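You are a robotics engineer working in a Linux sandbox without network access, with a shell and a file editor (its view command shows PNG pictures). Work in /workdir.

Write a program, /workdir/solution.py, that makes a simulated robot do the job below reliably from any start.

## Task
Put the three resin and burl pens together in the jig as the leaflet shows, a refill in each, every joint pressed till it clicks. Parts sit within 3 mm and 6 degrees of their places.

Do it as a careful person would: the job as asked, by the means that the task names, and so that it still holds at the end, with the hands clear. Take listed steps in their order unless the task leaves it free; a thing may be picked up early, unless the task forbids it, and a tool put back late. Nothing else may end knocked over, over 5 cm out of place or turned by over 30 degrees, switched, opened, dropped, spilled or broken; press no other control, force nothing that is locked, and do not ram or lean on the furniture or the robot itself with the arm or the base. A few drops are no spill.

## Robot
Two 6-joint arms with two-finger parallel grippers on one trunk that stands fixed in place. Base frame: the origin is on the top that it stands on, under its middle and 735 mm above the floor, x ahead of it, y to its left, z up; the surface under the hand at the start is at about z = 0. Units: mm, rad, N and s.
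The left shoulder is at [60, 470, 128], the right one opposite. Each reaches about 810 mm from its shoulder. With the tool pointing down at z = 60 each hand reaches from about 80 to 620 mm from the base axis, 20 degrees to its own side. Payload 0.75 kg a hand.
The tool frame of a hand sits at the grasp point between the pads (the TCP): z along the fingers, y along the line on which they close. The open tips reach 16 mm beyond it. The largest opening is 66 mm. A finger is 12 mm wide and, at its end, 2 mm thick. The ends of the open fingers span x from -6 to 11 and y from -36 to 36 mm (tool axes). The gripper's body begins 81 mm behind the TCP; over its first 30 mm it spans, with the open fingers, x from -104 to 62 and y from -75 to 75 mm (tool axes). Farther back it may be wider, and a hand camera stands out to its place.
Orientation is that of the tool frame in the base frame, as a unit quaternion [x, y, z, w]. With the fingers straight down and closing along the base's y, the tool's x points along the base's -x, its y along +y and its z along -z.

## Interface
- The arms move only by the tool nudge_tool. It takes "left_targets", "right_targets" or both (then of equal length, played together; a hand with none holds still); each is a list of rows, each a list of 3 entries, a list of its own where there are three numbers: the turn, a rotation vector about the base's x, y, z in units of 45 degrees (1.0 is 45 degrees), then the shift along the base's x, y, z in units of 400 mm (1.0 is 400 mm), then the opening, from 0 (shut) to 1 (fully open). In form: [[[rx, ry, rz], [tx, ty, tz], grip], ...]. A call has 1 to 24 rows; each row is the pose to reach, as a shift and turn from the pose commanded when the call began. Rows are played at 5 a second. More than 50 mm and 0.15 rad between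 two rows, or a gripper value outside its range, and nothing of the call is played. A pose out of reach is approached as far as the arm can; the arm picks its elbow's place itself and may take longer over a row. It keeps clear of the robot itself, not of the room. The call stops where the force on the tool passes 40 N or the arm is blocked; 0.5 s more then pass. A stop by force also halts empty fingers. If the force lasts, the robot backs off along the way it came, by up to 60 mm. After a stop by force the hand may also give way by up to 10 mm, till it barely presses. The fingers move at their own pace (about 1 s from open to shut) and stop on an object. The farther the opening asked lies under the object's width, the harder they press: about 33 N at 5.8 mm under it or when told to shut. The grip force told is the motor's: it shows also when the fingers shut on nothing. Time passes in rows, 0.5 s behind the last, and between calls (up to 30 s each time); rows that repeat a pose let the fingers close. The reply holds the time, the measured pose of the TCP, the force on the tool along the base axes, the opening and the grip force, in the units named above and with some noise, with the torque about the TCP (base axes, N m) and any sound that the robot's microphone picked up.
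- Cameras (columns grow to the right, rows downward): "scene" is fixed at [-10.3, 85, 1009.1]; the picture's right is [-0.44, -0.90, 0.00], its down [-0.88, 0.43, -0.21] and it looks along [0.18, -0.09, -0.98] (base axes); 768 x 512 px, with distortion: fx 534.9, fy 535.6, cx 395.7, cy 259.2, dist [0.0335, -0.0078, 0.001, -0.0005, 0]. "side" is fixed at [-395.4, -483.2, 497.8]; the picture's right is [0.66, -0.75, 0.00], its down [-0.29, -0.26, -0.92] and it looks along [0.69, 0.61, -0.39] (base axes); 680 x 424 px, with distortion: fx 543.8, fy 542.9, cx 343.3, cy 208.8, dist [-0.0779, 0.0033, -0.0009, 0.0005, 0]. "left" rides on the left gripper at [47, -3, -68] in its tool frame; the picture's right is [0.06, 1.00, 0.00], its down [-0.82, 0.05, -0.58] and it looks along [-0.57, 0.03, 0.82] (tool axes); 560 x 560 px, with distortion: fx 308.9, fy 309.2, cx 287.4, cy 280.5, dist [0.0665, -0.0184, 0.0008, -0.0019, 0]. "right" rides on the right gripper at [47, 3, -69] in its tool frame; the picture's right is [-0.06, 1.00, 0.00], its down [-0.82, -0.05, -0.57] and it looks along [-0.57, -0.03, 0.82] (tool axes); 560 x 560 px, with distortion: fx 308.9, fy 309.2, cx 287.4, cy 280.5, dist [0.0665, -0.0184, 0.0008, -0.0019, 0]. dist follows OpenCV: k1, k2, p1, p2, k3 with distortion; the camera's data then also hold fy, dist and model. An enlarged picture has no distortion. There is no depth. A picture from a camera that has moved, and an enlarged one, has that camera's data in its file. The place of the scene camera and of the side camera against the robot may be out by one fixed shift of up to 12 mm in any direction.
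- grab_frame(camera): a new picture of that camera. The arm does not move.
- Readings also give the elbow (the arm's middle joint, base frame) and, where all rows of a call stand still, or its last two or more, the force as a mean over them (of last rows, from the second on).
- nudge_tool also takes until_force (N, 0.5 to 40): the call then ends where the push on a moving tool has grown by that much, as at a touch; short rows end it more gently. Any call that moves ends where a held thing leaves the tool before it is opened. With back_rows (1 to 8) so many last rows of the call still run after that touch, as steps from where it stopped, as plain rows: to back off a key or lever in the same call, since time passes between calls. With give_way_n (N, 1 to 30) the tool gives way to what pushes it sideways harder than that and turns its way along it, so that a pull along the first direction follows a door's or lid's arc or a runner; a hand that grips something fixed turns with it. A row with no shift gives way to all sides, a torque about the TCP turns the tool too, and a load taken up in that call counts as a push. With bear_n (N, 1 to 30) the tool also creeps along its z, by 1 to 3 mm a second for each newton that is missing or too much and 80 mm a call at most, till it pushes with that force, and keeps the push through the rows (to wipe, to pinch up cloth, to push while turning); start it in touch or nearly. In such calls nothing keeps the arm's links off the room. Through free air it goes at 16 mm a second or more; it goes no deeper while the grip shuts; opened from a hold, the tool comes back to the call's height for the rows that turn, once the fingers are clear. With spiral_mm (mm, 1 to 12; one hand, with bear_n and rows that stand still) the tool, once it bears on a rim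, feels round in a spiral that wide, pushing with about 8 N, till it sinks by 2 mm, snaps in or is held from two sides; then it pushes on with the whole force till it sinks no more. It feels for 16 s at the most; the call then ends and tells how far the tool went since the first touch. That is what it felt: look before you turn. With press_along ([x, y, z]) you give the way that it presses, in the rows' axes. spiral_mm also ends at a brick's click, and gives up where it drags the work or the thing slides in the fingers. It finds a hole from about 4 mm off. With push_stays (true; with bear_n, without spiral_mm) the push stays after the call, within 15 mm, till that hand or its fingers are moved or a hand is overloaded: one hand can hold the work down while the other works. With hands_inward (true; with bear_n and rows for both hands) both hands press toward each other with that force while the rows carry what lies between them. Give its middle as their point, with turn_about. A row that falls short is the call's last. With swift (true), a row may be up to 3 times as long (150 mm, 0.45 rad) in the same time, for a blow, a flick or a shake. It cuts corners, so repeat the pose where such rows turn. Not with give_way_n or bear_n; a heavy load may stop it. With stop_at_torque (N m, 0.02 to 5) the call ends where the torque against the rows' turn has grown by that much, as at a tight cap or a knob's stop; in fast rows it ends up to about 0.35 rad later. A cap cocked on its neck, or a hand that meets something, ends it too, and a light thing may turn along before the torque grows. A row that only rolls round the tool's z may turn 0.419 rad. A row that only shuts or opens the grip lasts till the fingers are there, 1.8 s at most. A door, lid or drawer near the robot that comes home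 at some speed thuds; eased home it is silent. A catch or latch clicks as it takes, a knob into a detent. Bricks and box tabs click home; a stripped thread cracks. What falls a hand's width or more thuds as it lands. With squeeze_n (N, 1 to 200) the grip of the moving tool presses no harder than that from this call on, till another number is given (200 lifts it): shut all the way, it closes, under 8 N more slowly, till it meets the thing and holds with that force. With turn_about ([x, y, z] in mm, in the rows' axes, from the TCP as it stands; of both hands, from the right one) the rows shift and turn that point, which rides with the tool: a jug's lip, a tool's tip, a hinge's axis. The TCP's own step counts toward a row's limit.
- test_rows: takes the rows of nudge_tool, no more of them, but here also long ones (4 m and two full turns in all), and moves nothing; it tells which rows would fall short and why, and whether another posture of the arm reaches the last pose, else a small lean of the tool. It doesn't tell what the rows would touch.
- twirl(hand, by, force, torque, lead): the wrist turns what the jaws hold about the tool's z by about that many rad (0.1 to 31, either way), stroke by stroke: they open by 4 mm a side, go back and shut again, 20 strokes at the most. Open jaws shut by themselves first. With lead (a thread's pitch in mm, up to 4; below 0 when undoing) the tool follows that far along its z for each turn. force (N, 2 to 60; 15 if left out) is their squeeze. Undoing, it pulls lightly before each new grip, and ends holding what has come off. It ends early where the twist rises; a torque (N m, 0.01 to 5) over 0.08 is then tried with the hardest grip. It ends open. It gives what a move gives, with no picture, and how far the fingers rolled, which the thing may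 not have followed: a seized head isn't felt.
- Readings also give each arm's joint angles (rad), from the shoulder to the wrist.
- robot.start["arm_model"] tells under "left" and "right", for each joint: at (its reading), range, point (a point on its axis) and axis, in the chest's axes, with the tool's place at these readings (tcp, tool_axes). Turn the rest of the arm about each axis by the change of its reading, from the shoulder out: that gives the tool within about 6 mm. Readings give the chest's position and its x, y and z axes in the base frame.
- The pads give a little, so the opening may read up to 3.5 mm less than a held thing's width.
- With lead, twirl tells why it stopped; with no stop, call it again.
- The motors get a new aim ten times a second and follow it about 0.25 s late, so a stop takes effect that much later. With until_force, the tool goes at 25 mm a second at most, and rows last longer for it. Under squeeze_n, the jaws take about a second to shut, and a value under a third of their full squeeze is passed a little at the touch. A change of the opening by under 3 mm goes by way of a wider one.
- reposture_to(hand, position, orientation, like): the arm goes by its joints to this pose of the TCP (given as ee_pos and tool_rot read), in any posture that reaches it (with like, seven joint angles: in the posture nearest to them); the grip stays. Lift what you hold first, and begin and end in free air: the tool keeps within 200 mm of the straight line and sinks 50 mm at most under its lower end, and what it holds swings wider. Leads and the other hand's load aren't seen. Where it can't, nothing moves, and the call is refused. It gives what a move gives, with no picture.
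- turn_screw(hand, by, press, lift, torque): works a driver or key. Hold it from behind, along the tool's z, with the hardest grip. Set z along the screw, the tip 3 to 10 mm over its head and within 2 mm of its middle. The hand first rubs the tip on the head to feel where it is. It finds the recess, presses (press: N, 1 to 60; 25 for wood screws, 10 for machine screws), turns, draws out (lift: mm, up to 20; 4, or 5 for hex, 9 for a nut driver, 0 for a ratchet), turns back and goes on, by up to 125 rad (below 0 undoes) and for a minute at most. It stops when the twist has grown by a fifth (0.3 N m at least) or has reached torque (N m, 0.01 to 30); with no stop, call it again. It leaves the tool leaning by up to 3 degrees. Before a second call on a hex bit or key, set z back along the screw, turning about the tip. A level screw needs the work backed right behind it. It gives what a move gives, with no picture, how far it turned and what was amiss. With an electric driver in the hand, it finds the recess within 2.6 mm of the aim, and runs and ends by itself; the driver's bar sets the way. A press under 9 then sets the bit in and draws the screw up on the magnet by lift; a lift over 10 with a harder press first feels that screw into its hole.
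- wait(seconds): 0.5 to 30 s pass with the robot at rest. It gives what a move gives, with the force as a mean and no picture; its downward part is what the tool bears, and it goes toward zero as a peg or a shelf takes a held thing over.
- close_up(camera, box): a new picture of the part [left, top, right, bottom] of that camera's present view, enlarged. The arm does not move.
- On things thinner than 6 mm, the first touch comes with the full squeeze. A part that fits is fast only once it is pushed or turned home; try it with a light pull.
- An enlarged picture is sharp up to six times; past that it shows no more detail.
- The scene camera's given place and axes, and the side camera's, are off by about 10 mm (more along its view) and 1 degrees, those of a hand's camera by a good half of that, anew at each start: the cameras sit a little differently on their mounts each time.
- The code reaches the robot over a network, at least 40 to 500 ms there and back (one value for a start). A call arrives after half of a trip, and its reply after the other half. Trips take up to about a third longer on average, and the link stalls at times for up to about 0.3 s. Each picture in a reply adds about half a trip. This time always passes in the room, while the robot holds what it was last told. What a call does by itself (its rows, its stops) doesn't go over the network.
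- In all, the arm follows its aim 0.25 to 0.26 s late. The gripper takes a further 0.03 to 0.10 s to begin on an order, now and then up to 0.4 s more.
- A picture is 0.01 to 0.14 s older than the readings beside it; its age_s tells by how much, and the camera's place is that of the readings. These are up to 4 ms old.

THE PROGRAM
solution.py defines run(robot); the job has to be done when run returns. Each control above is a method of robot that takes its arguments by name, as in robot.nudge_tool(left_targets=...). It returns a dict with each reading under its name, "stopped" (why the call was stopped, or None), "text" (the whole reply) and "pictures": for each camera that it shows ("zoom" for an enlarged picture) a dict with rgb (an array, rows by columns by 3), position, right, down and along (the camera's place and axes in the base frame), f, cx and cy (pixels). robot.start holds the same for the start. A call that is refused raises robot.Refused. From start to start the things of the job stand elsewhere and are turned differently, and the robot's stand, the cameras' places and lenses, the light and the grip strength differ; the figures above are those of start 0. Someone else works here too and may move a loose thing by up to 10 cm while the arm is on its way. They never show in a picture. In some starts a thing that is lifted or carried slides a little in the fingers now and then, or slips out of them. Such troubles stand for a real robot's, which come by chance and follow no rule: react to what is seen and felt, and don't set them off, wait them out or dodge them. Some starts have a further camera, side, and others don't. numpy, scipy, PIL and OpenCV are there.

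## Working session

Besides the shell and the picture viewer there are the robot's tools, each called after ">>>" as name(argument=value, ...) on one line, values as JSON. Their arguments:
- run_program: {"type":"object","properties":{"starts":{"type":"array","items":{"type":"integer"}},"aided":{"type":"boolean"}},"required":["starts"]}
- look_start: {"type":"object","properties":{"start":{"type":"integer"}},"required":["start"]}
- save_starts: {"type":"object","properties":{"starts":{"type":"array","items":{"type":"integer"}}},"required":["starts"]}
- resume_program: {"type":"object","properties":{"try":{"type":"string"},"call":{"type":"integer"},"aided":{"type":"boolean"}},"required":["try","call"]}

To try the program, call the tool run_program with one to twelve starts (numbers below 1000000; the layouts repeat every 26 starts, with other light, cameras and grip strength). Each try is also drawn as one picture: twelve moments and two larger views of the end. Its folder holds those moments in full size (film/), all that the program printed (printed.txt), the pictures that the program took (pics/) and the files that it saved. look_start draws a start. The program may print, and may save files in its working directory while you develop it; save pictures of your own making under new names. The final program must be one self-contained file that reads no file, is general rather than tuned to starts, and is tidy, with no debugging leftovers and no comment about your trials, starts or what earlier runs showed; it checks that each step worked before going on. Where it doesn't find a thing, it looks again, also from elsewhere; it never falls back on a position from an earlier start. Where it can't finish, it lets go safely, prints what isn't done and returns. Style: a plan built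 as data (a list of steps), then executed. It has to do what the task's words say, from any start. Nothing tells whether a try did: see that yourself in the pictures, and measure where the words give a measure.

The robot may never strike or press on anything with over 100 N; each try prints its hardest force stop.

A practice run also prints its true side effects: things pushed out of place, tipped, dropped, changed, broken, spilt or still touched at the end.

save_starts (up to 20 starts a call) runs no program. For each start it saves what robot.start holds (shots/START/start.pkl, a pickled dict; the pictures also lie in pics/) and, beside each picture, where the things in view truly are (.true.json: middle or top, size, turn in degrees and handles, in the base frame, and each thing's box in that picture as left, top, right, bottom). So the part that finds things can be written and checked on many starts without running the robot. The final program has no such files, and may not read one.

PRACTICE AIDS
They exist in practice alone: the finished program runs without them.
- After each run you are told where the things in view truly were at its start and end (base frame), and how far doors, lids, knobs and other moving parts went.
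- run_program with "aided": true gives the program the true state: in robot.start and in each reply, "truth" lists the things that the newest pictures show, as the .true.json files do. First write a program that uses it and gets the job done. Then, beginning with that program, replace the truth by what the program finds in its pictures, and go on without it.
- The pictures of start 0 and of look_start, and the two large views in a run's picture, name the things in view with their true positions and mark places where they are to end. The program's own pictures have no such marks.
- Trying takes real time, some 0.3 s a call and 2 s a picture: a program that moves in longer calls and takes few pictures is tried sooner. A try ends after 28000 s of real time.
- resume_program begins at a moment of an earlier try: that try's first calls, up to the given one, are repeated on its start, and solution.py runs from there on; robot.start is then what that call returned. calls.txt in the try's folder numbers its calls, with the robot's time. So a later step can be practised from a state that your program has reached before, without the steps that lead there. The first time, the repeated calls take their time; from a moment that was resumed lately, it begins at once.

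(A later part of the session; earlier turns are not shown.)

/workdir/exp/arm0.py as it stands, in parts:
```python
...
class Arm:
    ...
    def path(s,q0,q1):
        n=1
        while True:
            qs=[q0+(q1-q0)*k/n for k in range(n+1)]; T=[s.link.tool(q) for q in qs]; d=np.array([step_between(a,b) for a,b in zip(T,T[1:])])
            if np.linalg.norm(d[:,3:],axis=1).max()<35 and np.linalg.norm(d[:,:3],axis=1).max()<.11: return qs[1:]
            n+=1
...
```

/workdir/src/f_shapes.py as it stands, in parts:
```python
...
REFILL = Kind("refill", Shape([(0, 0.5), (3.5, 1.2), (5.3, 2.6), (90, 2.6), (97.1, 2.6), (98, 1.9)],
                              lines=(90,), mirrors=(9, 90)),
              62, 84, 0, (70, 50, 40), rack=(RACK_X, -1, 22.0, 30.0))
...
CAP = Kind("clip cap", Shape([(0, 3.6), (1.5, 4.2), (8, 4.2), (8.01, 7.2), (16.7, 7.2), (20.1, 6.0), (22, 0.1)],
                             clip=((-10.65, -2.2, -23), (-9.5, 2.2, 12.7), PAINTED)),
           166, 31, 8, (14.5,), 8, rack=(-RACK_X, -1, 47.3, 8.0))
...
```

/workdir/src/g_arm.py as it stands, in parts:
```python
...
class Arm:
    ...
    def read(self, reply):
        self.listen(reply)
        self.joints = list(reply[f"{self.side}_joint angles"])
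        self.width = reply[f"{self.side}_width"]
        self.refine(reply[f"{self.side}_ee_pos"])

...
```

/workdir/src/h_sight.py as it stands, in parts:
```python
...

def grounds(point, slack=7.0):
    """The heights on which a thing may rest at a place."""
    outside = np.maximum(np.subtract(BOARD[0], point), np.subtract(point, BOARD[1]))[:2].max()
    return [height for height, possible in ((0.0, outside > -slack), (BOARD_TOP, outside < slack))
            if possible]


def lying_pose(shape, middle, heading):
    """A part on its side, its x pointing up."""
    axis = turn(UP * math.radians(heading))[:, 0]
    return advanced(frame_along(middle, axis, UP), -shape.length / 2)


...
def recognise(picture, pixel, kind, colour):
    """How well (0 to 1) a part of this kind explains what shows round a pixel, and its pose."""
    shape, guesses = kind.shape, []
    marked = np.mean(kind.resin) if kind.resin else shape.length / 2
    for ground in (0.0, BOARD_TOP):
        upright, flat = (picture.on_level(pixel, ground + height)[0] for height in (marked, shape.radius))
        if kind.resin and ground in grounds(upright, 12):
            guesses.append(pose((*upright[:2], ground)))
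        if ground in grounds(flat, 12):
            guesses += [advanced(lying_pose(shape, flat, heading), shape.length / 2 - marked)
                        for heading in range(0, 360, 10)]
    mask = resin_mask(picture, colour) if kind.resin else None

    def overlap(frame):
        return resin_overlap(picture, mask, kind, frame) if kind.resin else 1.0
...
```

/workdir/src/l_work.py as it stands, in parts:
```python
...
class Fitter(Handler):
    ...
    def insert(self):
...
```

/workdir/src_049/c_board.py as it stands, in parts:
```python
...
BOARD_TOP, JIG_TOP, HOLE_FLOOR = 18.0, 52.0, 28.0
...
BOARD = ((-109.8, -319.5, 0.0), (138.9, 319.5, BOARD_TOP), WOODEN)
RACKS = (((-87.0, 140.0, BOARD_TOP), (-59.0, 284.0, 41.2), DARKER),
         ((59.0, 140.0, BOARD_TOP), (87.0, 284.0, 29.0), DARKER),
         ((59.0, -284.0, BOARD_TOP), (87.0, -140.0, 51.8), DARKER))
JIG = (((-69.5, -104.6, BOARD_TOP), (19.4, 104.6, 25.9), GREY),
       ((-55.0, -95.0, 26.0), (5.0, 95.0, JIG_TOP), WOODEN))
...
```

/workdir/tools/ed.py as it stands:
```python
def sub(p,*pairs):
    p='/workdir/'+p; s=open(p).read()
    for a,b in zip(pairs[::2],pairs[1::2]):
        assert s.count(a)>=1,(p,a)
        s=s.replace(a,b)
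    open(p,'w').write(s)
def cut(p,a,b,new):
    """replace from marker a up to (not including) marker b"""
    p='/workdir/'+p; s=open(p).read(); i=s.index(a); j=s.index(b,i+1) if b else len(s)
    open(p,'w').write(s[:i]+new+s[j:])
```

>>> run_program(starts=[23,19,0,1])

```text
start 23: the program ran to its end; ended at 2951 s after 2781 calls; force stops 0; side effects: none; picture: runs/050_start23/film.png
truly, at the start (base frame, mm): gold nib middle [217.0, 185.0, 41.0], turned -90.0 degrees; ink refill middle [363.0, -136.0, 71.0], turned -90.0 degrees; silver nib middle [217.0, 237.0, 41.0], turned -90.0 degrees; ink refill middle [364.0, -187.0, 71.0], turned -90.0 degrees; black nib middle [217.0, 289.0, 41.0], turned -90.0 degrees; ink refill middle [364.0, -239.0, 71.0], turned -90.0 degrees; long teal barrel middle [338.0, 320.0, 47.0], turned -155.0 degrees; gold band middle [363.0, 289.0, 38.0], turned -90.0 degrees; short teal barrel middle [284.0, -285.0, 39.0], turned -94.0 degrees; gold clip cap middle [215.0, -187.0, 46.0], turned -90.0 degrees; long red barrel middle [159.0, 328.0, 29.0], turned -35.0 degrees; silver band middle [363.0, 185.0, 38.0], turned -90.0 degrees; short red barrel middle [161.0, -234.0, 21.0], turned 108.0 degrees; silver clip cap middle [215.0, -239.0, 46.0], turned -90.0 degrees; long purple barrel middle [191.0, -84.0, 47.0], turned -118.0 degrees; black band middle [363.0, 237.0, 38.0], turned -90.0 degrees
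truly, at the end (base frame, mm): gold nib middle [272.0, 87.0, 49.0], turned -89.0 degrees; ink refill middle [272.0, 86.0, 111.0], turned -38.0 degrees; silver nib middle [273.0, 25.0, 49.0], turned -89.0 degrees; ink refill middle [365.0, -189.0, 71.0], turned -90.0 degrees; black nib middle [232.0, 318.0, 39.0], turned -91.0 degrees; ink refill middle [365.0, -241.0, 71.0], turned -90.0 degrees; long teal barrel middle [272.0, 87.0, 91.0], turned 176.0 degrees; gold band middle [272.0, 86.0, 129.0], turned -131.0 degrees; short teal barrel middle [272.0, 86.0, 152.0], turned -28.0 degrees; gold clip cap middle [270.0, 86.0, 165.0], turned -90.0 degrees; long red barrel middle [272.0, 26.0, 91.0], turned 173.0 degrees; silver band middle [331.0, 211.0, 35.0], turned -90.0 degrees; short red barrel middle [161.0, -234.0, 21.0], turned 108.0 degrees; silver clip cap middle [216.0, -239.0, 46.0], turned -90.0 degrees; long purple barrel middle [192.0, -83.0, 47.0], turned -119.0 degrees; black band middle [366.0, 237.0, 38.0], turned -90.0 degrees
DROP red long barrel [27.5  0.3  1.1] [-111.3  300.8   14.7]
TROUBLE red long barrel dropped
TROUBLE red long barrel it sits badly in the fingers
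TROUBLE red long barrel it sits badly in the fingers
DROP silver band [-32.8  26.    7.7] [ 39.3 186.5  44.2]
TROUBLE silver band dropped
TROUBLE silver band it is nowhere in sight
TROUBLE silver band it is nowhere in sight
TROUBLE silver band it is nowhere in sight
TROUBLE silver band it is not where it was
TROUBLE silver band it is not where it was
Not done: the purple pen, from its nib on (it is nowhere in sight); the red pen, from its band on (it is not where it was).

start 19: the program ran to its end; ended at 2145 s after 1622 calls; force stops 0; side effects: none; picture: runs/050_start19/film.png
truly, at the start (base frame, mm): gold nib middle [217.0, 35.0, 41.0], turned -90.0 degrees; ink refill middle [363.0, -286.0, 71.0], turned -90.0 degrees; silver nib middle [217.0, 87.0, 41.0], turned -90.0 degrees; ink refill middle [364.0, -337.0, 71.0], turned -90.0 degrees; black nib middle [217.0, 139.0, 41.0], turned -90.0 degrees; ink refill middle [364.0, -389.0, 71.0], turned -90.0 degrees; long teal barrel middle [403.0, 83.0, 47.0], turned 63.0 degrees; gold band middle [363.0, 139.0, 38.0], turned -90.0 degrees; short teal barrel middle [366.0, -431.0, 39.0], turned 134.0 degrees; gold clip cap middle [215.0, -337.0, 46.0], turned -90.0 degrees; long red barrel middle [353.0, -23.0, 47.0], turned 89.0 degrees; silver band middle [363.0, 35.0, 38.0], turned -90.0 degrees; short red barrel middle [168.0, -242.0, 21.0], turned 0.0 degrees; silver clip cap middle [215.0, -389.0, 46.0], turned -90.0 degrees; long purple barrel middle [423.0, -95.0, 47.0], turned 104.0 degrees; black band middle [363.0, 87.0, 38.0], turned -90.0 degrees
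truly, at the end (base frame, mm): gold nib middle [271.0, -63.0, 49.0], turned -102.0 degrees; ink refill middle [270.0, -63.0, 111.0], turned -39.0 degrees; silver nib middle [191.0, 58.0, 39.0], turned -98.0 degrees; ink refill middle [364.0, -338.0, 71.0], turned -90.0 degrees; black nib middle [271.0, -187.0, 49.0], turned -115.0 degrees; ink refill middle [442.0, -401.0, 17.0], turned -90.0 degrees; long teal barrel middle [271.0, -63.0, 91.0], turned 62.0 degrees; gold band middle [270.0, -62.0, 129.0], turned -115.0 degrees; short teal barrel middle [270.0, -62.0, 152.0], turned 104.0 degrees; gold clip cap middle [268.0, -62.0, 164.0], turned -90.0 degrees; long red barrel middle [353.0, -23.0, 47.0], turned 89.0 degrees; silver band middle [363.0, 35.0, 38.0], turned -90.0 degrees; short red barrel middle [168.0, -242.0, 21.0], turned 0.0 degrees; silver clip cap middle [215.0, -389.0, 46.0], turned -90.0 degrees; long purple barrel middle [271.0, -187.0, 91.0], turned 112.0 degrees; black band middle [271.0, -187.0, 129.0], turned -106.0 degrees
TROUBLE silver nib it is nowhere in sight
DROP teal long barrel [-12.  -22.7   4. ] [103.3 186.   34.8]
TROUBLE teal long barrel dropped
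TROUBLE teal long barrel it slid in the fingers
DROP purple refill [ 19.6 -13.2   5.7] [  91.8 -275.7   72.8]
TROUBLE purple refill dropped
TROUBLE purple refill there is no way to take it
TROUBLE purple refill there is no way to take it
TROUBLE purple refill there is no way to take it
TROUBLE purple refill there is no way to take it
TROUBLE purple refill there is no way to take it
Not done: the red pen, from its nib on (it is nowhere in sight); the purple pen, from its refill on (there is no way to take it).

start 0: the program ran to its end; ended at 2265 s after 1720 calls; force stops 0; side effects: none; picture: runs/050_start0/film.png
truly, at the start (base frame, mm): gold nib middle [217.0, 185.0, 41.0], turned -90.0 degrees; ink refill middle [363.0, -136.0, 71.0], turned -90.0 degrees; silver nib middle [217.0, 237.0, 41.0], turned -90.0 degrees; ink refill middle [364.0, -188.0, 71.0], turned -90.0 degrees; black nib middle [217.0, 289.0, 41.0], turned -90.0 degrees; ink refill middle [364.0, -239.0, 71.0], turned -90.0 degrees; long teal barrel middle [118.0, 171.0, 29.0], turned -33.0 degrees; gold band middle [363.0, 289.0, 38.0], turned -90.0 degrees; short teal barrel middle [410.0, -177.0, 39.0], turned 100.0 degrees; gold clip cap middle [215.0, -187.0, 46.0], turned -90.0 degrees; long red barrel middle [422.0, 290.0, 47.0], turned 25.0 degrees; silver band middle [363.0, 185.0, 38.0], turned -90.0 degrees; short red barrel middle [279.0, -313.0, 21.0], turned 137.0 degrees; silver clip cap middle [215.0, -239.0, 46.0], turned -90.0 degrees; long purple barrel middle [167.0, 58.0, 29.0], turned -35.0 degrees; black band middle [363.0, 237.0, 38.0], turned -90.0 degrees
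truly, at the end (base frame, mm): gold nib middle [271.0, 87.0, 49.0], turned -89.0 degrees; ink refill middle [271.0, 87.0, 111.0], turned -39.0 degrees; silver nib middle [271.0, 26.0, 49.0], turned -98.0 degrees; ink refill middle [476.0, -190.0, 3.0], turned -134.0 degrees; black nib middle [239.0, 311.0, 39.0], turned -91.0 degrees; ink refill middle [364.0, -239.0, 71.0], turned -90.0 degrees; long teal barrel middle [271.0, 87.0, 91.0], turned -150.0 degrees; gold band middle [271.0, 87.0, 129.0], turned 120.0 degrees; short teal barrel middle [271.0, 87.0, 152.0], turned -175.0 degrees; gold clip cap middle [269.0, 87.0, 164.0], turned -87.0 degrees; long red barrel middle [271.0, 25.0, 91.0], turned -5.0 degrees; silver band middle [271.0, 25.0, 129.0], turned -114.0 degrees; short red barrel middle [279.0, -313.0, 21.0], turned 137.0 degrees; silver clip cap middle [215.0, -239.0, 46.0], turned -90.0 degrees; long purple barrel middle [167.0, 58.0, 29.0], turned -35.0 degrees; black band middle [363.0, 237.0, 38.0], turned -90.0 degrees
DROP teal long barrel [  0.2 -24.3  10.3] [-170.4  120.8   24.4]
TROUBLE teal long barrel dropped
DROP gold band [ 15.2 -13.6  11.8] [ 87.7 251.   51.6]
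TROUBLE gold band dropped
DROP red refill [ 29.6 -19.5  10.7] [ 103.8 -231.7   75.6]
TROUBLE red refill dropped
TROUBLE red refill there is no way to take it
TROUBLE red refill there is no way to take it
TROUBLE red refill there is no way to take it
TROUBLE red refill there is no way to take it
TROUBLE red refill there is no way to take it
Not done: the purple pen, from its nib on (there is no way to take it); the red pen, from its refill on (there is no way to take it).

start 1: the program ran to its end; ended at 2553 s after 1608 calls; force stops 0; side effects: none; picture: runs/050_start1/film.png
truly, at the start (base frame, mm): gold nib middle [217.0, -15.0, 41.0], turned -90.0 degrees; ink refill middle [363.0, -336.0, 71.0], turned -90.0 degrees; silver nib middle [217.0, 37.0, 41.0], turned -90.0 degrees; ink refill middle [364.0, -388.0, 71.0], turned -90.0 degrees; black nib middle [217.0, 89.0, 41.0], turned -90.0 degrees; ink refill middle [364.0, -439.0, 71.0], turned -90.0 degrees; long teal barrel middle [361.0, -237.0, 47.0], turned -101.0 degrees; gold band middle [363.0, 89.0, 38.0], turned -90.0 degrees; short teal barrel middle [185.0, -415.0, 39.0], turned -96.0 degrees; gold clip cap middle [215.0, -387.0, 46.0], turned -90.0 degrees; long red barrel middle [427.0, 114.0, 47.0], turned 81.0 degrees; silver band middle [363.0, -15.0, 38.0], turned -90.0 degrees; short red barrel middle [400.0, -71.0, 39.0], turned 71.0 degrees; silver clip cap middle [215.0, -439.0, 46.0], turned -90.0 degrees; long purple barrel middle [379.0, 162.0, 29.0], turned -177.0 degrees; black band middle [363.0, 37.0, 38.0], turned -90.0 degrees
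truly, at the end (base frame, mm): gold nib middle [226.0, -56.0, 26.0], turned -133.0 degrees; ink refill middle [362.0, -336.0, 71.0], turned -90.0 degrees; silver nib middle [271.0, -175.0, 49.0], turned -116.0 degrees; ink refill middle [364.0, -388.0, 71.0], turned -90.0 degrees; black nib middle [271.0, -237.0, 49.0], turned -116.0 degrees; ink refill middle [271.0, -238.0, 111.0], turned -61.0 degrees; long teal barrel middle [361.0, -237.0, 47.0], turned -101.0 degrees; gold band middle [363.0, 89.0, 38.0], turned -90.0 degrees; short teal barrel middle [185.0, -415.0, 39.0], turned -96.0 degrees; gold clip cap middle [215.0, -387.0, 46.0], turned -90.0 degrees; long red barrel middle [271.0, -176.0, 91.0], turned 52.0 degrees; silver band middle [391.0, -48.0, 35.0], turned -98.0 degrees; short red barrel middle [400.0, -71.0, 39.0], turned 71.0 degrees; silver clip cap middle [215.0, -439.0, 46.0], turned -90.0 degrees; long purple barrel middle [271.0, -237.0, 91.0], turned -153.0 degrees; black band middle [271.0, -237.0, 129.0], turned -108.0 degrees
DROP red long barrel [ -4.4 -24.9  13.3] [128.4 264.6  32.4]
TROUBLE red long barrel dropped
TROUBLE red long barrel it sits badly in the fingers
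TROUBLE red long barrel it sits badly in the fingers
DROP silver band [ 30.4 -28.5   8.3] [101.4 127.1  41.7]
TROUBLE silver band dropped
TROUBLE silver band it is nowhere in sight
TROUBLE silver band it is nowhere in sight
TROUBLE silver band it is nowhere in sight
TROUBLE silver band it is nowhere in sight
TROUBLE silver band it is nowhere in sight
Not done: the teal pen, from its nib on (there is no way to take it); the red pen, from its band on (it is nowhere in sight).
```

```bash
cd /workdir; for s in 23 1 19; do echo "=== $s"; sed -n '/DROP .* long barrel/,/band fit/p' runs/050_start$s/out.txt | grep -v "settle\|bear\|dip" | cut -c1-190 | head -38; done
```

```text
=== 23
DROP red long barrel [27.5  0.3  1.1] [-111.3  300.8   14.7]
TROUBLE red long barrel dropped
== checkpoint 1234 trouble cpu 327
== checkpoint 1236 red long barrel fit cpu 327
   put roll -60 cost 0.01
   look 1238 left 162/173 [ 0.   0.  -0.1] [ 0.3 -0.7  0.1]
   fit 1239 held red long barrel 27/96 [-57.4 -23.5 124.4] axis [-3.1  6.5] change [-0.4  5.1  0. ] [-5.1 -0.5 -1.9]
TROUBLE red long barrel it sits badly in the fingers
== checkpoint 1239 trouble cpu 328
== checkpoint 1241 red long barrel fit cpu 328
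   put roll -60 cost 0.01
   look 1243 left 165/174 [ 0. -0. -0.] [ 0.1 -0.2 -0.1]
   fit 1244 held red long barrel 34/101 [-56.2 -23.6 120.8] axis [-4.6  8.1] change [-0.1  2.8  0. ] [-4.  -0.3 -4. ]
TROUBLE red long barrel it sits badly in the fingers
== checkpoint 1244 trouble cpu 329
== checkpoint 1250 red long barrel fit cpu 329
   look 1256 right 179/185 [ 0.1  0.  -0.1] [0.8 0.1 0.2]
   spot red long barrel 0.96 [ 62.  -84.5  30. ] (array([ 64.8, -77.2,  25.6]), 90)
   take red long barrel left (42, 52, 0) roll 180 cost 3.85
   look 1263 left 200/208 [-0.   0.  -0.2] [-0.2 -0.  -0.3]
   fit 1264 red long barrel 105/111 [  62.  -106.3   25.2] axis [ 5.2 57.1] moved [-0.2 -0.2 -0.7]
   fit 1266 red long barrel 144/153 [  62.5 -106.2   24.9] axis [ 5.3 57.1] moved [ 0.5  0.  -0.2]
   width 13.8 hold error [ 0.  -0.1 -0.1]
== checkpoint 1272 red long barrel held cpu 331
   put roll -30 cost 0.27
   look 1275 left 141/147 [ 0.  -0.   0.1] [ 0.2 -0.2 -0.4]
   fit 1276 held red long barrel 76/78 [-65.8 -22.2 131.4] axis [ 32.9 -19.4] change [ 0.1  1.8 -0. ] [-1.2  0.3 -1. ]
   fit 1276 jig 101/131 [0.3 0.1 0.2] axis [-0. -0.] -0.0
   fit 1277 silver nib 106/118 [-18.6  -0.2  28.4] axis [-0.2 -0.1] moved [-0.3 -0.4  0.2]
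   put roll -30 cost 0.27
   fit 1279 held red long barrel 75/80 [-19.5  -0.9  81.3] axis [-0.1  0.2] change [-0.3 -0.2  0. ] [ 0.  -0.1 -0.1]
   fit 1279 silver nib 99/113 [-18.5  -0.5  28.3] axis [0.  0.3] moved [ 0.3 -0.  -0.1]
   aim 1.3 10.9 
   fit 1285 held red long barrel 73/79 [-18.5  -0.5  77. ] axis [0.3 0.1] change [-0.1 -0.   0. ] [ 0.  -0.1  0. ]
   fit 1285 silver nib 93/106 [-18.2  -0.4  28.3] axis [-0.   0.3] moved [0.3 0.  0. ]
   aim 0.6 6.6 
   fit 1292 held red long barrel 76/80 [-18.5  -1.4  76.8] axis [0.4 0.2] change [-0.1 -0.   0. ] [ 0.  -0.1 -0. ]
   fit 1292 silver nib 95/106 [-18.1  -0.8  28.4] axis [-0.1  0.3] moved [-0.  -0.3  0. ]
=== 1
DROP red long barrel [ -4.4 -24.9  13.3] [128.4 264.6  32.4]
TROUBLE red long barrel dropped
== checkpoint 172 trouble cpu 53
== checkpoint 174 red long barrel fit cpu 53
   put roll 30 cost 0.14
   look 176 right 137/218 [0.  0.1 0.1] [-0.3  0.1  0.4]
   fit 177 held red long barrel 43/116 [ -9.4 -58.6 119.2] axis [23.2 12.3] change [0.9 3.2 0. ] [-3.7  0.5 -1.3]
TROUBLE red long barrel it sits badly in the fingers
== checkpoint 177 trouble cpu 56
== checkpoint 179 red long barrel fit cpu 56
   put roll 30 cost 0.14
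   look 181 right 138/211 [-0. -0.  0.] [-0.3 -0.  -0.2]
   fit 182 held red long barrel 40/111 [-10.7 -58.  117.8] axis [23.3 12.2] change [0.8 2.9 0. ] [-3.9  0.4 -1.9]
TROUBLE red long barrel it sits badly in the fingers
== checkpoint 182 trouble cpu 58
== checkpoint 188 red long barrel fit cpu 59
   look 191 right 63/64 [ 0.  0. -0.] [ 0.1 -0.1  0.1]
   fit 192 red long barrel 24/109 [36.7 -5.6 27.4] axis [52.2 -2.1] moved [-2.4 -7.4 -1. ]
   look 194 right 142/156 [-0.1  0.  -0.1] [-0.   0.5  0.2]
   spot red long barrel 0.64 [41.7 -0.3 30. ] (array([50. , -0.2, 25.8]), 90)
   look 197 right 88/96 [-0.   0.   0.1] [ 0.5 -0.3 -0. ]
   spot red long barrel 0.93 [45.6 -3.2 30. ] (array([49.9,  0. , 25.3]), 90)
   take red long barrel right (42, 60, 0) roll 180 cost 3.73
   look 201 right 87/91 [-0.  -0.  -0.1] [-0.2  0.2  0.1]
   fit 202 red long barrel 123/151 [21.3 -0.1 25.1] axis [57.3 -0.4] moved [ 0.4 -0.2 -0.2]
   fit 204 red long barrel 120/130 [21.3  0.1 25.7] axis [57.3 -0.6] moved [-0.  -0.  -1.1]
   width 13.9 hold error [0.8 0.2 0.8]
== checkpoint 210 red long barrel held cpu 62
   put roll 30 cost 0.15
   look 212 right 138/218 [-0.   0.   0.1] [ 0.2 -0.  -0. ]
   fit 213 held red long barrel 75/81 [-16.6 -63.3 130.4] axis [36.2 21. ] change [-0.1 -0.7  0. ] [-0.1 -0.  -0.1]
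   fit 213 jig 138/154 [0.1 0.2 0. ] axis [ 0. -0.] 0.1
   fit 214 silver nib 111/117 [-19.1   0.3  28.6] axis [-0.  -0.4] moved [-0.1 -0.   0.2]
   put roll 30 cost 0.15
   fit 216 held red long barrel 67/81 [-19.9   0.9  83.2] axis [ 0.1 -0.9] change [ 0.1  0.  -0. ] [-0.   0.1 -0.1]
   fit 216 silver nib 88/108 [-18.9  -0.3  28.3] axis [ 0.1 -0.4] moved [ 0.3 -0.6 -0.3]
   aim 1.4 12.9 
   fit 221 held red long barrel 69/81 [-18.2  -0.1  75.3] axis [0.5 0.3] change [-0.1 -0.1 -0. ] [ 0.1 -0.1  0. ]
=== 19
DROP teal long barrel [-12.  -22.7   4. ] [103.3 186.   34.8]
TROUBLE teal long barrel dropped
== checkpoint 1242 trouble cpu 300
== checkpoint 1244 teal long barrel fit cpu 300
   put roll -70 cost 0.0
   look 1246 left 138/163 [-0. -0.  0.] [-0.   0.  -0.5]
   fit 1247 held teal long barrel 45/101 [-74.5  53.1 130.8] axis [ 1.6 -4.1] change [-0.3  5.1 -0. ] [-3.2 -0.3 -5.9]
   fit 1247 jig 64/98 [ 0.4 -0.2 -0. ] axis [-0. -0.] 0.0
   fit 1248 gold nib 100/117 [-18.3  61.9  28.3] axis [0.1 0.2] moved [0.7 0.5 0.2]
   put roll -70 cost 0.0
   fit 1250 held teal long barrel 43/110 [-14.7  60.7  87.4] axis [-0.5  0.8] change [ 0.2 -1.1  0. ] [1.  0.2 0.1]
TROUBLE teal long barrel it slid in the fingers
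== checkpoint 1250 trouble cpu 301
== checkpoint 1252 teal long barrel fit cpu 301
   put roll -50 cost 0.08
   look 1254 left 164/172 [-0.1  0.1 -0.1] [0.4 0.1 0.3]
   fit 1255 held teal long barrel 76/118 [-69.7  37.  127.1] axis [ 2.2 -2.1] change [ 0.2 -1.5 -0. ] [ 2.1  0.1 -8.5]
   fit 1255 jig 127/160 [ 0.5 -0.   0.1] axis [-0.1  0. ] -0.1
   fit 1256 gold nib 98/119 [-18.2  62.2  28.4] axis [-0.1  0.1] moved [-0.2  0.1  0.1]
   put roll -50 cost 0.08
   fit 1258 held teal long barrel 93/122 [-17.5  65.4  86.8] axis [-1.3  1.4] change [-0.  -1.9 -0. ] [ 1.3 -0.  -2.7]
   fit 1258 gold nib 64/80 [-18.4  62.5  28.3] axis [-0.1  0.4] moved [-0.3  0.6 -0.1]
   aim 3.7 16.5 askew
   fit 1265 held teal long barrel 101/122 [-17.7  62.   73.8] axis [ 0.3 -0.3] change [-0.1  0.   0. ] [-0.1 -0.   0. ]
   fit 1265 gold nib 35/46 [-18.6  62.3  28.3] axis [-0.2  0.4] moved [-0.3 -0.2 -0. ]
   aim 1.0 3.5 
   fit 1268 held teal long barrel 101/122 [-18.2  62.7  72.2] axis [ 0.3 -0.4] change [-0. -0. -0.] [-0. -0.  0.]
   fit 1268 gold nib 26/45 [-18.8  63.1  28.2] axis [-0.   0.9] moved [-0.1  1.1 -0. ]
   aim 1.0 2.0 
   fit 1276 held teal long barrel 103/122 [-18.4  63.3  73.5] axis [ 0.7 -1.1] change [ 0.   0.4 -0. ] [-0.5 -0.   0. ]
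   fit 1276 gold nib 30/46 [-19.2  63.2  28.2] axis [0.2 1. ] moved [-0.2  0.2 -0. ]
   aim 0.6 3.3 
   ! call 1280 ['heard: snap'] None
   fit 1285 held teal long barrel 103/120 [-17.9  60.8  61.5] axis [-0.1  0.5] change [-0.2 -0.3  0. ] [ 0.6 -0.2  0.1]
   straight [-0.  -1.3 -0. ] [0.  0.3]
   fit 1293 teal long barrel 123/152 [-19.1  62.3  62.1] axis [ 0.2 -0.2] moved [-0.4  0.1  0.1]
   stands [-0.4  0.1  0.1] 0.0
== checkpoint 1293 purple long barrel fit cpu 304
```

```bash
cd /workdir && python3 - <<'E'
import sys; sys.path.insert(0,'tools')
from ed import *
cut('src/h_sight.py','def grounds(','def lying_pose','''def grounds(point, slack=7.0):
    """The heights on which a thing may rest at a place, the lowest first."""
    heights = [0.0]
    for low, high, _ in (BOARD, *RACKS, *JIG):
        outside = np.maximum(np.subtract(low, point), np.subtract(point, high))[:2].max()
        if outside < slack:
            heights = (heights if outside > -slack else []) + [high[2]]
    return heights


''')
sub('src/h_sight.py',"""    for ground in (0.0, BOARD_TOP):
        upright,""","""    for ground in [0.0] + [high[2] for _, high, _ in (BOARD, *RACKS, *JIG)]:
        upright,""","if kind.resin and ground in grounds(upright, 12):","if kind not in (CAP, REFILL) and ground in grounds(upright, 12):")
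E
cat > tools/t26.py <<'E'
import sys,re,time; sys.path.insert(0,'/workdir/tools')
from lib import *
cases=[('050_start23','black nib',(-58,293)),('050_start23','silver band',(41,186)),('050_start19','silver nib',(-99,183)),('050_start19','purple refill',(152,-276)),('050_start0','black nib',(-51,286)),('050_start0','red refill',(186,-215)),('050_start1','gold nib',(-64,119)),('050_start1','silver band',(101,127))]
for run,name,xy in cases:
    L=open(f'runs/{run}/out.txt').read().split('\n'); i=next(k for k,l in enumerate(L) if l.startswith('DROP '+name))
    print('==',run,name,xy); n=0
    for l in L[i+1:]:
        if l.startswith('TROUBLE'):
            n+=1
            if n==2: print(l); break
        if 'spot' in l or 'fit' in l[:8]: print(l[:110])
        if 'look' in l: print(l[:20],end='')
E
python3 tools/t26.py | awk '/^==/{n=0} {n++; if(n<17) print}'
```

```text
== 050_start23 black nib (-58, 293)
   look 104 left 324   fit 105 black nib 22/117 [-76.1 267.5  20.1] axis [-0.7  0.4] moved [-3.7  3.7 -0.2]
   look 107 left 220   spot black nib 0.24 [-112.7  207.9   20. ] (array([-105.1,  208. ,   25.1]), 89)
   spot black nib 0.24 [-113.4  436.7   20. ] (array([-103.1,  439.8,    6.9]), 90)
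   spot black nib 0.35 [-185.  399.   20.] (array([-189.8,  407.1,    7. ]), 88)
   spot black nib 0.18 [-160.4  366.2   20. ] (array([-161.3,  371.6,    7. ]), 90)
   spot black nib 0.34 [-49.6 294.9  20. ] (array([-52.7, 290.7,  25. ]), 89)
   spot black nib 0.2 [-31.6 320.6  20. ] (array([-34.7, 308.4,  24.9]), 90)
   look 115 left 230   spot black nib 0.28 [-192.7  340.2   20. ] (array([-195.4,  347.2,    7.2]), 89)
   spot black nib 0.23 [-109.6  209.5   20. ] (array([-103.7,  207.2,    6.8]), 91)
   spot black nib 0.19 [-36.7 398.9  20. ] (array([-33.4, 413.8,   7. ]), 91)
   spot black nib 0.38 [-53.6 308.3  20. ] (array([-57.9, 293.9,  25. ]), 89)
   spot black nib 0.25 [-128.1  278.5   20. ] (array([-128.5,  283.4,    6.9]), 91)
   spot black nib 0.15 [147.9 247.   20. ] (array([137.1, 246.9,  24.7]), 89)
   look 124 left 201   spot black nib 0.26 [-63.7 408.8  20. ] (array([-58.3, 418.6,   6.8]), 91)
   spot black nib 0.14 [-72.5 323.2  20. ] (array([-71.6, 323.3,   7. ]), 90)
== 050_start23 silver band (41, 186)
   look 1374 left 11   fit 1375 silver band 22/170 [ 68.8 159.1  21. ] axis [0.1 0.5] moved [-4.1 -0.8  0. ]
   look 1377 left 17   spot silver band 0.31 [-57.7 296.8  20. ] (array([-63.5, 301.1,  26.3]), 89)
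   spot silver band 0.17 [ 42.9 395.8  20. ] (array([ 45.6, 415.1,   8.5]), 91)
   spot silver band 0.16 [182.6 189.1  20. ] (array([194.1, 191.5,   8.1]), 89)
   spot silver band 0.12 [143.8 174.5  20. ] (array([162.7, 166.3,   8.7]), 92)
   spot silver band 0.3 [ 33.9 187.8  20. ] (array([ 40.3, 188.2,  26.5]), 89)
   spot silver band 0.15 [  1.6 202.3  20. ] (array([ -8.9, 204.5,  26.4]), 88)
   look 1385 left 29   spot silver band 0.15 [107.3 396.4  20. ] (array([111.2, 413.5,   8.2]), 91)
   spot silver band 0.16 [170.2  99.1  20. ] (array([192.1,  97.7,   8.5]), 90)
   spot silver band 0.2 [-107.8  208.8   20. ] (array([-107.5,  221.6,    8.3]), 90)
   spot silver band 0.25 [ 34.5 181.3  20. ] (array([ 40.4, 183.8,  26.4]), 90)
   spot silver band 0.0 [ 22.2 349.2  20. ] None
   spot silver band 0.11 [ 73.4 135.   20. ] (array([ 64.4, 136.6,  26.2]), 90)
   look 1394 left 32   spot silver band 0.16 [-56.5 249.2  20. ] (array([-65. , 251.4,  26.3]), 87)
   spot silver band 0.17 [-107.4  232.1   20. ] (array([-96.5, 227.7,  26.5]), 90)
== 050_start19 silver nib (-99, 183)
   look 79 left 466/   fit 80 silver nib 20/116 [-74.4 214.4  20.4] axis [-1.  -0.8] moved [-2.1  2.5  0. ]
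   look 82 left 369/   spot silver nib 0.11 [-114.2  133.7   20. ] (array([-112.6,  131.6,    6.9]), 90)
   spot silver nib 0.3 [161.4 141.9  20. ] (array([176.7, 138.9,   6.5]), 92)
   spot silver nib 0.42 [-98.3 399.4  20. ] (array([-87.9, 418.7,   7.5]), 90)
   spot silver nib 0.22 [155. 187.  20.] (array([141.4, 194.1,  24.7]), 90)
   spot silver nib 0.24 [141.7  -7.7  20. ] (array([168.2, -16.9,   7.5]), 90)
   spot silver nib 0.3 [162.9 -19.5  20. ] (array([191.1, -27.2,   7.1]), 89)
   look 90 left 354/   spot silver nib 0.17 [ 26.9 399.1  20. ] (array([ 40.5, 415.2,   7.3]), 90)
   spot silver nib 0.2 [-112.6  122.6   20. ] (array([-114.9,  130.2,    7.1]), 90)
   spot silver nib 0.27 [  4.7 110.3  20. ] (array([  2.8, 117.6,  25.3]), 90)
   spot silver nib 0.19 [-80.6 133.1  20. ] (array([-81.9, 129.9,  25. ]), 89)
   spot silver nib 0.0 [64.2 90.6 20. ] None
   spot silver nib 0.22 [142.1 246.   20. ] (array([166.4, 255. ,   7.3]), 90)
   look 99 left 559/   spot silver nib 0.21 [-112.5  204.3   20. ] (array([-105.6,  202.6,   25.1]), 92)
   spot silver nib 0.15 [ -6.4 320.2  20. ] (array([ -7.3, 324.8,  25.2]), 90)
== 050_start19 purple refill (152, -276)
   look 1467 right 2   fit 1468 purple refill 6/45 [  76.5 -266.2   22.2] axis [-13.6   8.2] moved [-21.6  12.3  -3.9]
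   look 1470 right 2   spot purple refill 0.49 [  28.6 -420.9   20. ] (array([  28.9, -428.8,    2.6]), 90)
   spot purple refill 0.52 [  25.7 -402.7   20. ] (array([  25.2, -412.2,    2.4]), 91)
   spot purple refill 0.49 [  14.3 -320.9   20. ] (array([  13.4, -324.8,    2.6]), 90)
   spot purple refill 0.0 [ 103.  -290.3   20. ] None
   spot purple refill 0.64 [ 145.7 -274.9   20. ] (array([ 136.8, -267. ,   20.3]), 90)
   spot purple refill 0.0 [180.4 -59.1  20. ] None
   look 1478 right 1   spot purple refill 0.51 [  16.1 -324.3   20. ] (array([  22.7, -323.1,   20.8]), 90)
   spot purple refill 0.44 [ 126.5 -411.2   20. ] (array([ 130.5, -410.9,    2.7]), 89)
   spot purple refill 0.0 [  59.6 -406.2   20. ] None
   spot purple refill 0.26 [ -70.8 -278.9   20. ] (array([ -58.5, -276.7,   20.5]), 90)
   spot purple refill 0.0 [ 116.2 -262.2   20. ] None
   spot purple refill 0.37 [  67.  -291.8   20. ] (array([  65.8, -285.4,   20.6]), 91)
   look 1487 right 1   spot purple refill 0.39 [ 176.7 -412.9   20. ] (array([ 185.4, -423.4,    2.3]), 90)
   spot purple refill 0.53 [ -53.6 -400.6   20. ] (array([ -69.2, -427.5,    3. ]), 90)
== 050_start0 black nib (-51, 286)
   look 111 left 317   fit 112 black nib 18/117 [-76.2 267.7  20.1] axis [-0.3 -0.3] moved [-3.6  4.  -0.2]
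   look 114 left 250   spot black nib 0.24 [-112.6  211.    20. ] (array([-102.9,  204.4,    7.2]), 91)
   spot black nib 0.2 [-83.5 405.7  20. ] (array([-77.4, 415.2,   7.1]), 90)
   spot black nib 0.12 [-156.7  368.6   20. ] (array([-157.1,  374.9,    7.1]), 90)
   spot black nib 0.23 [-179.1  404.2   20. ] (array([-179.8,  418.7,    7.3]), 90)
   spot black nib 0.27 [-38.  284.9  20. ] (array([-48.1, 285.9,  25. ]), 89)
   spot black nib 0.31 [202.2 221.   20. ] (array([223.4, 215.1,   6.9]), 91)
   look 122 left 220   spot black nib 0.18 [ 25.9 398.8  20. ] (array([ 33.8, 413.9,   7.1]), 90)
   spot black nib 0.22 [-209.4  384.5   20. ] (array([-214. ,  396.6,    7. ]), 91)
   spot black nib 0.19 [-176.3  346.7   20. ] (array([-174.1,  357.2,    7. ]), 90)
   spot black nib 0.31 [-109.1  204.1   20. ] (array([-98.9, 205.2,  25. ]), 91)
   spot black nib 0.34 [-44.8 287.8  20. ] (array([-46.3, 290.9,  25.2]), 90)
   spot black nib 0.19 [ 68.6 367.7  20. ] (array([ 77.3, 397.8,   7.7]), 89)
   look 131 left 322   spot black nib 0.22 [ -8.7 439.7  20. ] (array([ -3. , 444. ,   7.2]), 91)
   spot black nib 0.15 [-68.6 324.4  20. ] (array([-67.5, 323.8,   6.9]), 90)
== 050_start0 red refill (186, -215)
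   look 1550 right 1   fit 1551 red refill 22/47 [  72.9 -208.    22.4] axis [  0.2 -15.9] moved [ -2.2 -20.7  -3.7]
   look 1553 right 1   spot red refill 0.59 [  65.1 -402.7   20. ] (array([  71.1, -414.3,    2.6]), 91)
   spot red refill 0.36 [  18.7 -320.9   20. ] (array([  23.2, -319.1,   20.5]), 91)
   spot red refill 0.4 [  82.6 -423.4   20. ] (array([ 103.7, -438. ,    2.6]), 91)
   spot red refill 0.0 [152.1 -31.6  20. ] None
   spot red refill 0.2 [145.4 -94.   20. ] (array([159.6, -85.3,   2.5]), 89)
   spot red refill 0.0 [ 192.8 -239.2   20. ] None
   look 1561 right 1   spot red refill 0.49 [  54.  -322.7   20. ] (array([  65.2, -323.5,   20.7]), 90)
   spot red refill 0.0 [ 157.9 -412.3   20. ] None
   spot red refill 0.47 [ 151.  -404.4   20. ] (array([ 160.2, -409.8,    2.6]), 91)
   spot red refill 0.35 [  74.  -291.3   20. ] (array([  66.8, -280.2,   20.7]), 90)
   spot red refill 0.27 [ 146.9 -231.3   20. ] (array([ 156.1, -214.8,    2.9]), 91)
   spot red refill 0.43 [ -68.8 -226.4   20. ] (array([ -70.6, -224.7,   20.6]), 90)
   look 1570 right 1   spot red refill 0.59 [ 175.2 -411.7   20. ] (array([ 176.9, -425.1,    2.1]), 90)
   spot red refill 0.39 [ 175.1 -120.5   20. ] (array([ 186.1, -124.8,    2.5]), 90)
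== 050_start1 gold nib (-64, 119)
   look 43 right 281   fit 44 gold nib 25/117 [-75.9 162.4  20.9] axis [ 0.9 -0.3] moved [-2.1  2.   0.1]
   look 46 right 264   spot gold nib 0.12 [-114.4  134.    20. ] (array([-105.5,  134.4,    7. ]), 90)
   spot gold nib 0.68 [-61.  122.5  20. ] (array([-63.5, 118.9,  25.2]), 90)
   spot gold nib 0.19 [144.  155.5  20. ] (array([143.4, 155.7,  25.3]), 89)
   spot gold nib 0.19 [-41.3 315.1  20. ] (array([-34.2, 319.1,   6.6]), 90)
   spot gold nib 0.22 [146.8  72.2  20. ] (array([140.8,  79.2,  25. ]), 90)
   spot gold nib 0.3 [176.8  66.5  20. ] (array([206.6,  56.1,   7.8]), 90)
   look 54 right 164   spot gold nib 0.21 [ 44.3 381.8  20. ] (array([ 52.9, 394.4,   6.5]), 91)
   spot gold nib 0.16 [-111.1   65.2   20. ] (array([-116. ,   67.6,    7. ]), 90)
   spot gold nib 0.44 [-65.  120.5  20. ] (array([-64.2, 120.5,  25.1]), 88)
   spot gold nib 0.28 [174.6 411.   20. ] (array([187.2, 426.9,   6.7]), 88)
   spot gold nib 0.25 [147.1  50.8  20. ] (array([143.3,  63.7,  25.2]), 89)
   spot gold nib 0.5 [110.9 329.6  20. ] (array([ 96.3, 325. ,  24.7]), 92)
   look 63 right 365   spot gold nib 0.33 [-110.3  221.1   20. ] (array([-98.8, 228. ,  25. ]), 92)
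   spot gold nib 0.2 [-31.1 128.4  20. ] (array([-35.9, 116.4,  25.2]), 90)
== 050_start1 silver band (101, 127)
   look 306 left 96/   fit 307 silver band 33/173 [ 76.5 157.5  20.5] axis [-0.8 -0.4] moved [ 3.  -2.7  0. ]
   look 312 right 15   spot silver band 0.23 [109.  124.6  20. ] (array([108.7, 128.5,  26.4]), 90)
   spot silver band 0.0 [100.9 223.2  20. ] None
   spot silver band 0.18 [103.3 146.6  20. ] (array([108.1, 140.2,  26.4]), 90)
   spot silver band 0.15 [ -5.6 107.4  20. ] (array([ -9.3, 102.8,  26.3]), 91)
   spot silver band 0.19 [ 73.7 134.9  20. ] (array([ 73.4, 139. ,  26.4]), 90)
   spot silver band 0.0 [ 78.6 -51.7  20. ] None
   look 320 right 97   spot silver band 0.26 [194.7   3.1  20. ] (array([207.1,   2.7,   8.3]), 90)
   spot silver band 0.27 [103.  128.6  20. ] (array([109.8, 125.5,  26.3]), 92)
   spot silver band 0.13 [-49.3 242.4  20. ] (array([-39.2, 230.9,  26. ]), 90)
   spot silver band 0.2 [-76.  114.9  20. ] (array([-66.5, 121.4,  26. ]), 90)
   spot silver band 0.15 [185.2 196.6  20. ] (array([195. , 203.8,   8.4]), 90)
   spot silver band 0.12 [145.  135.1  20. ] (array([133. , 120.7,  26. ]), 91)
   look 329 right 15   spot silver band 0.17 [193.2 229.6  20. ] (array([203.4, 223.6,   8.3]), 91)
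   spot silver band 0.27 [103.8 127.4  20. ] (array([105.5, 122.2,  26.3]), 91)
```

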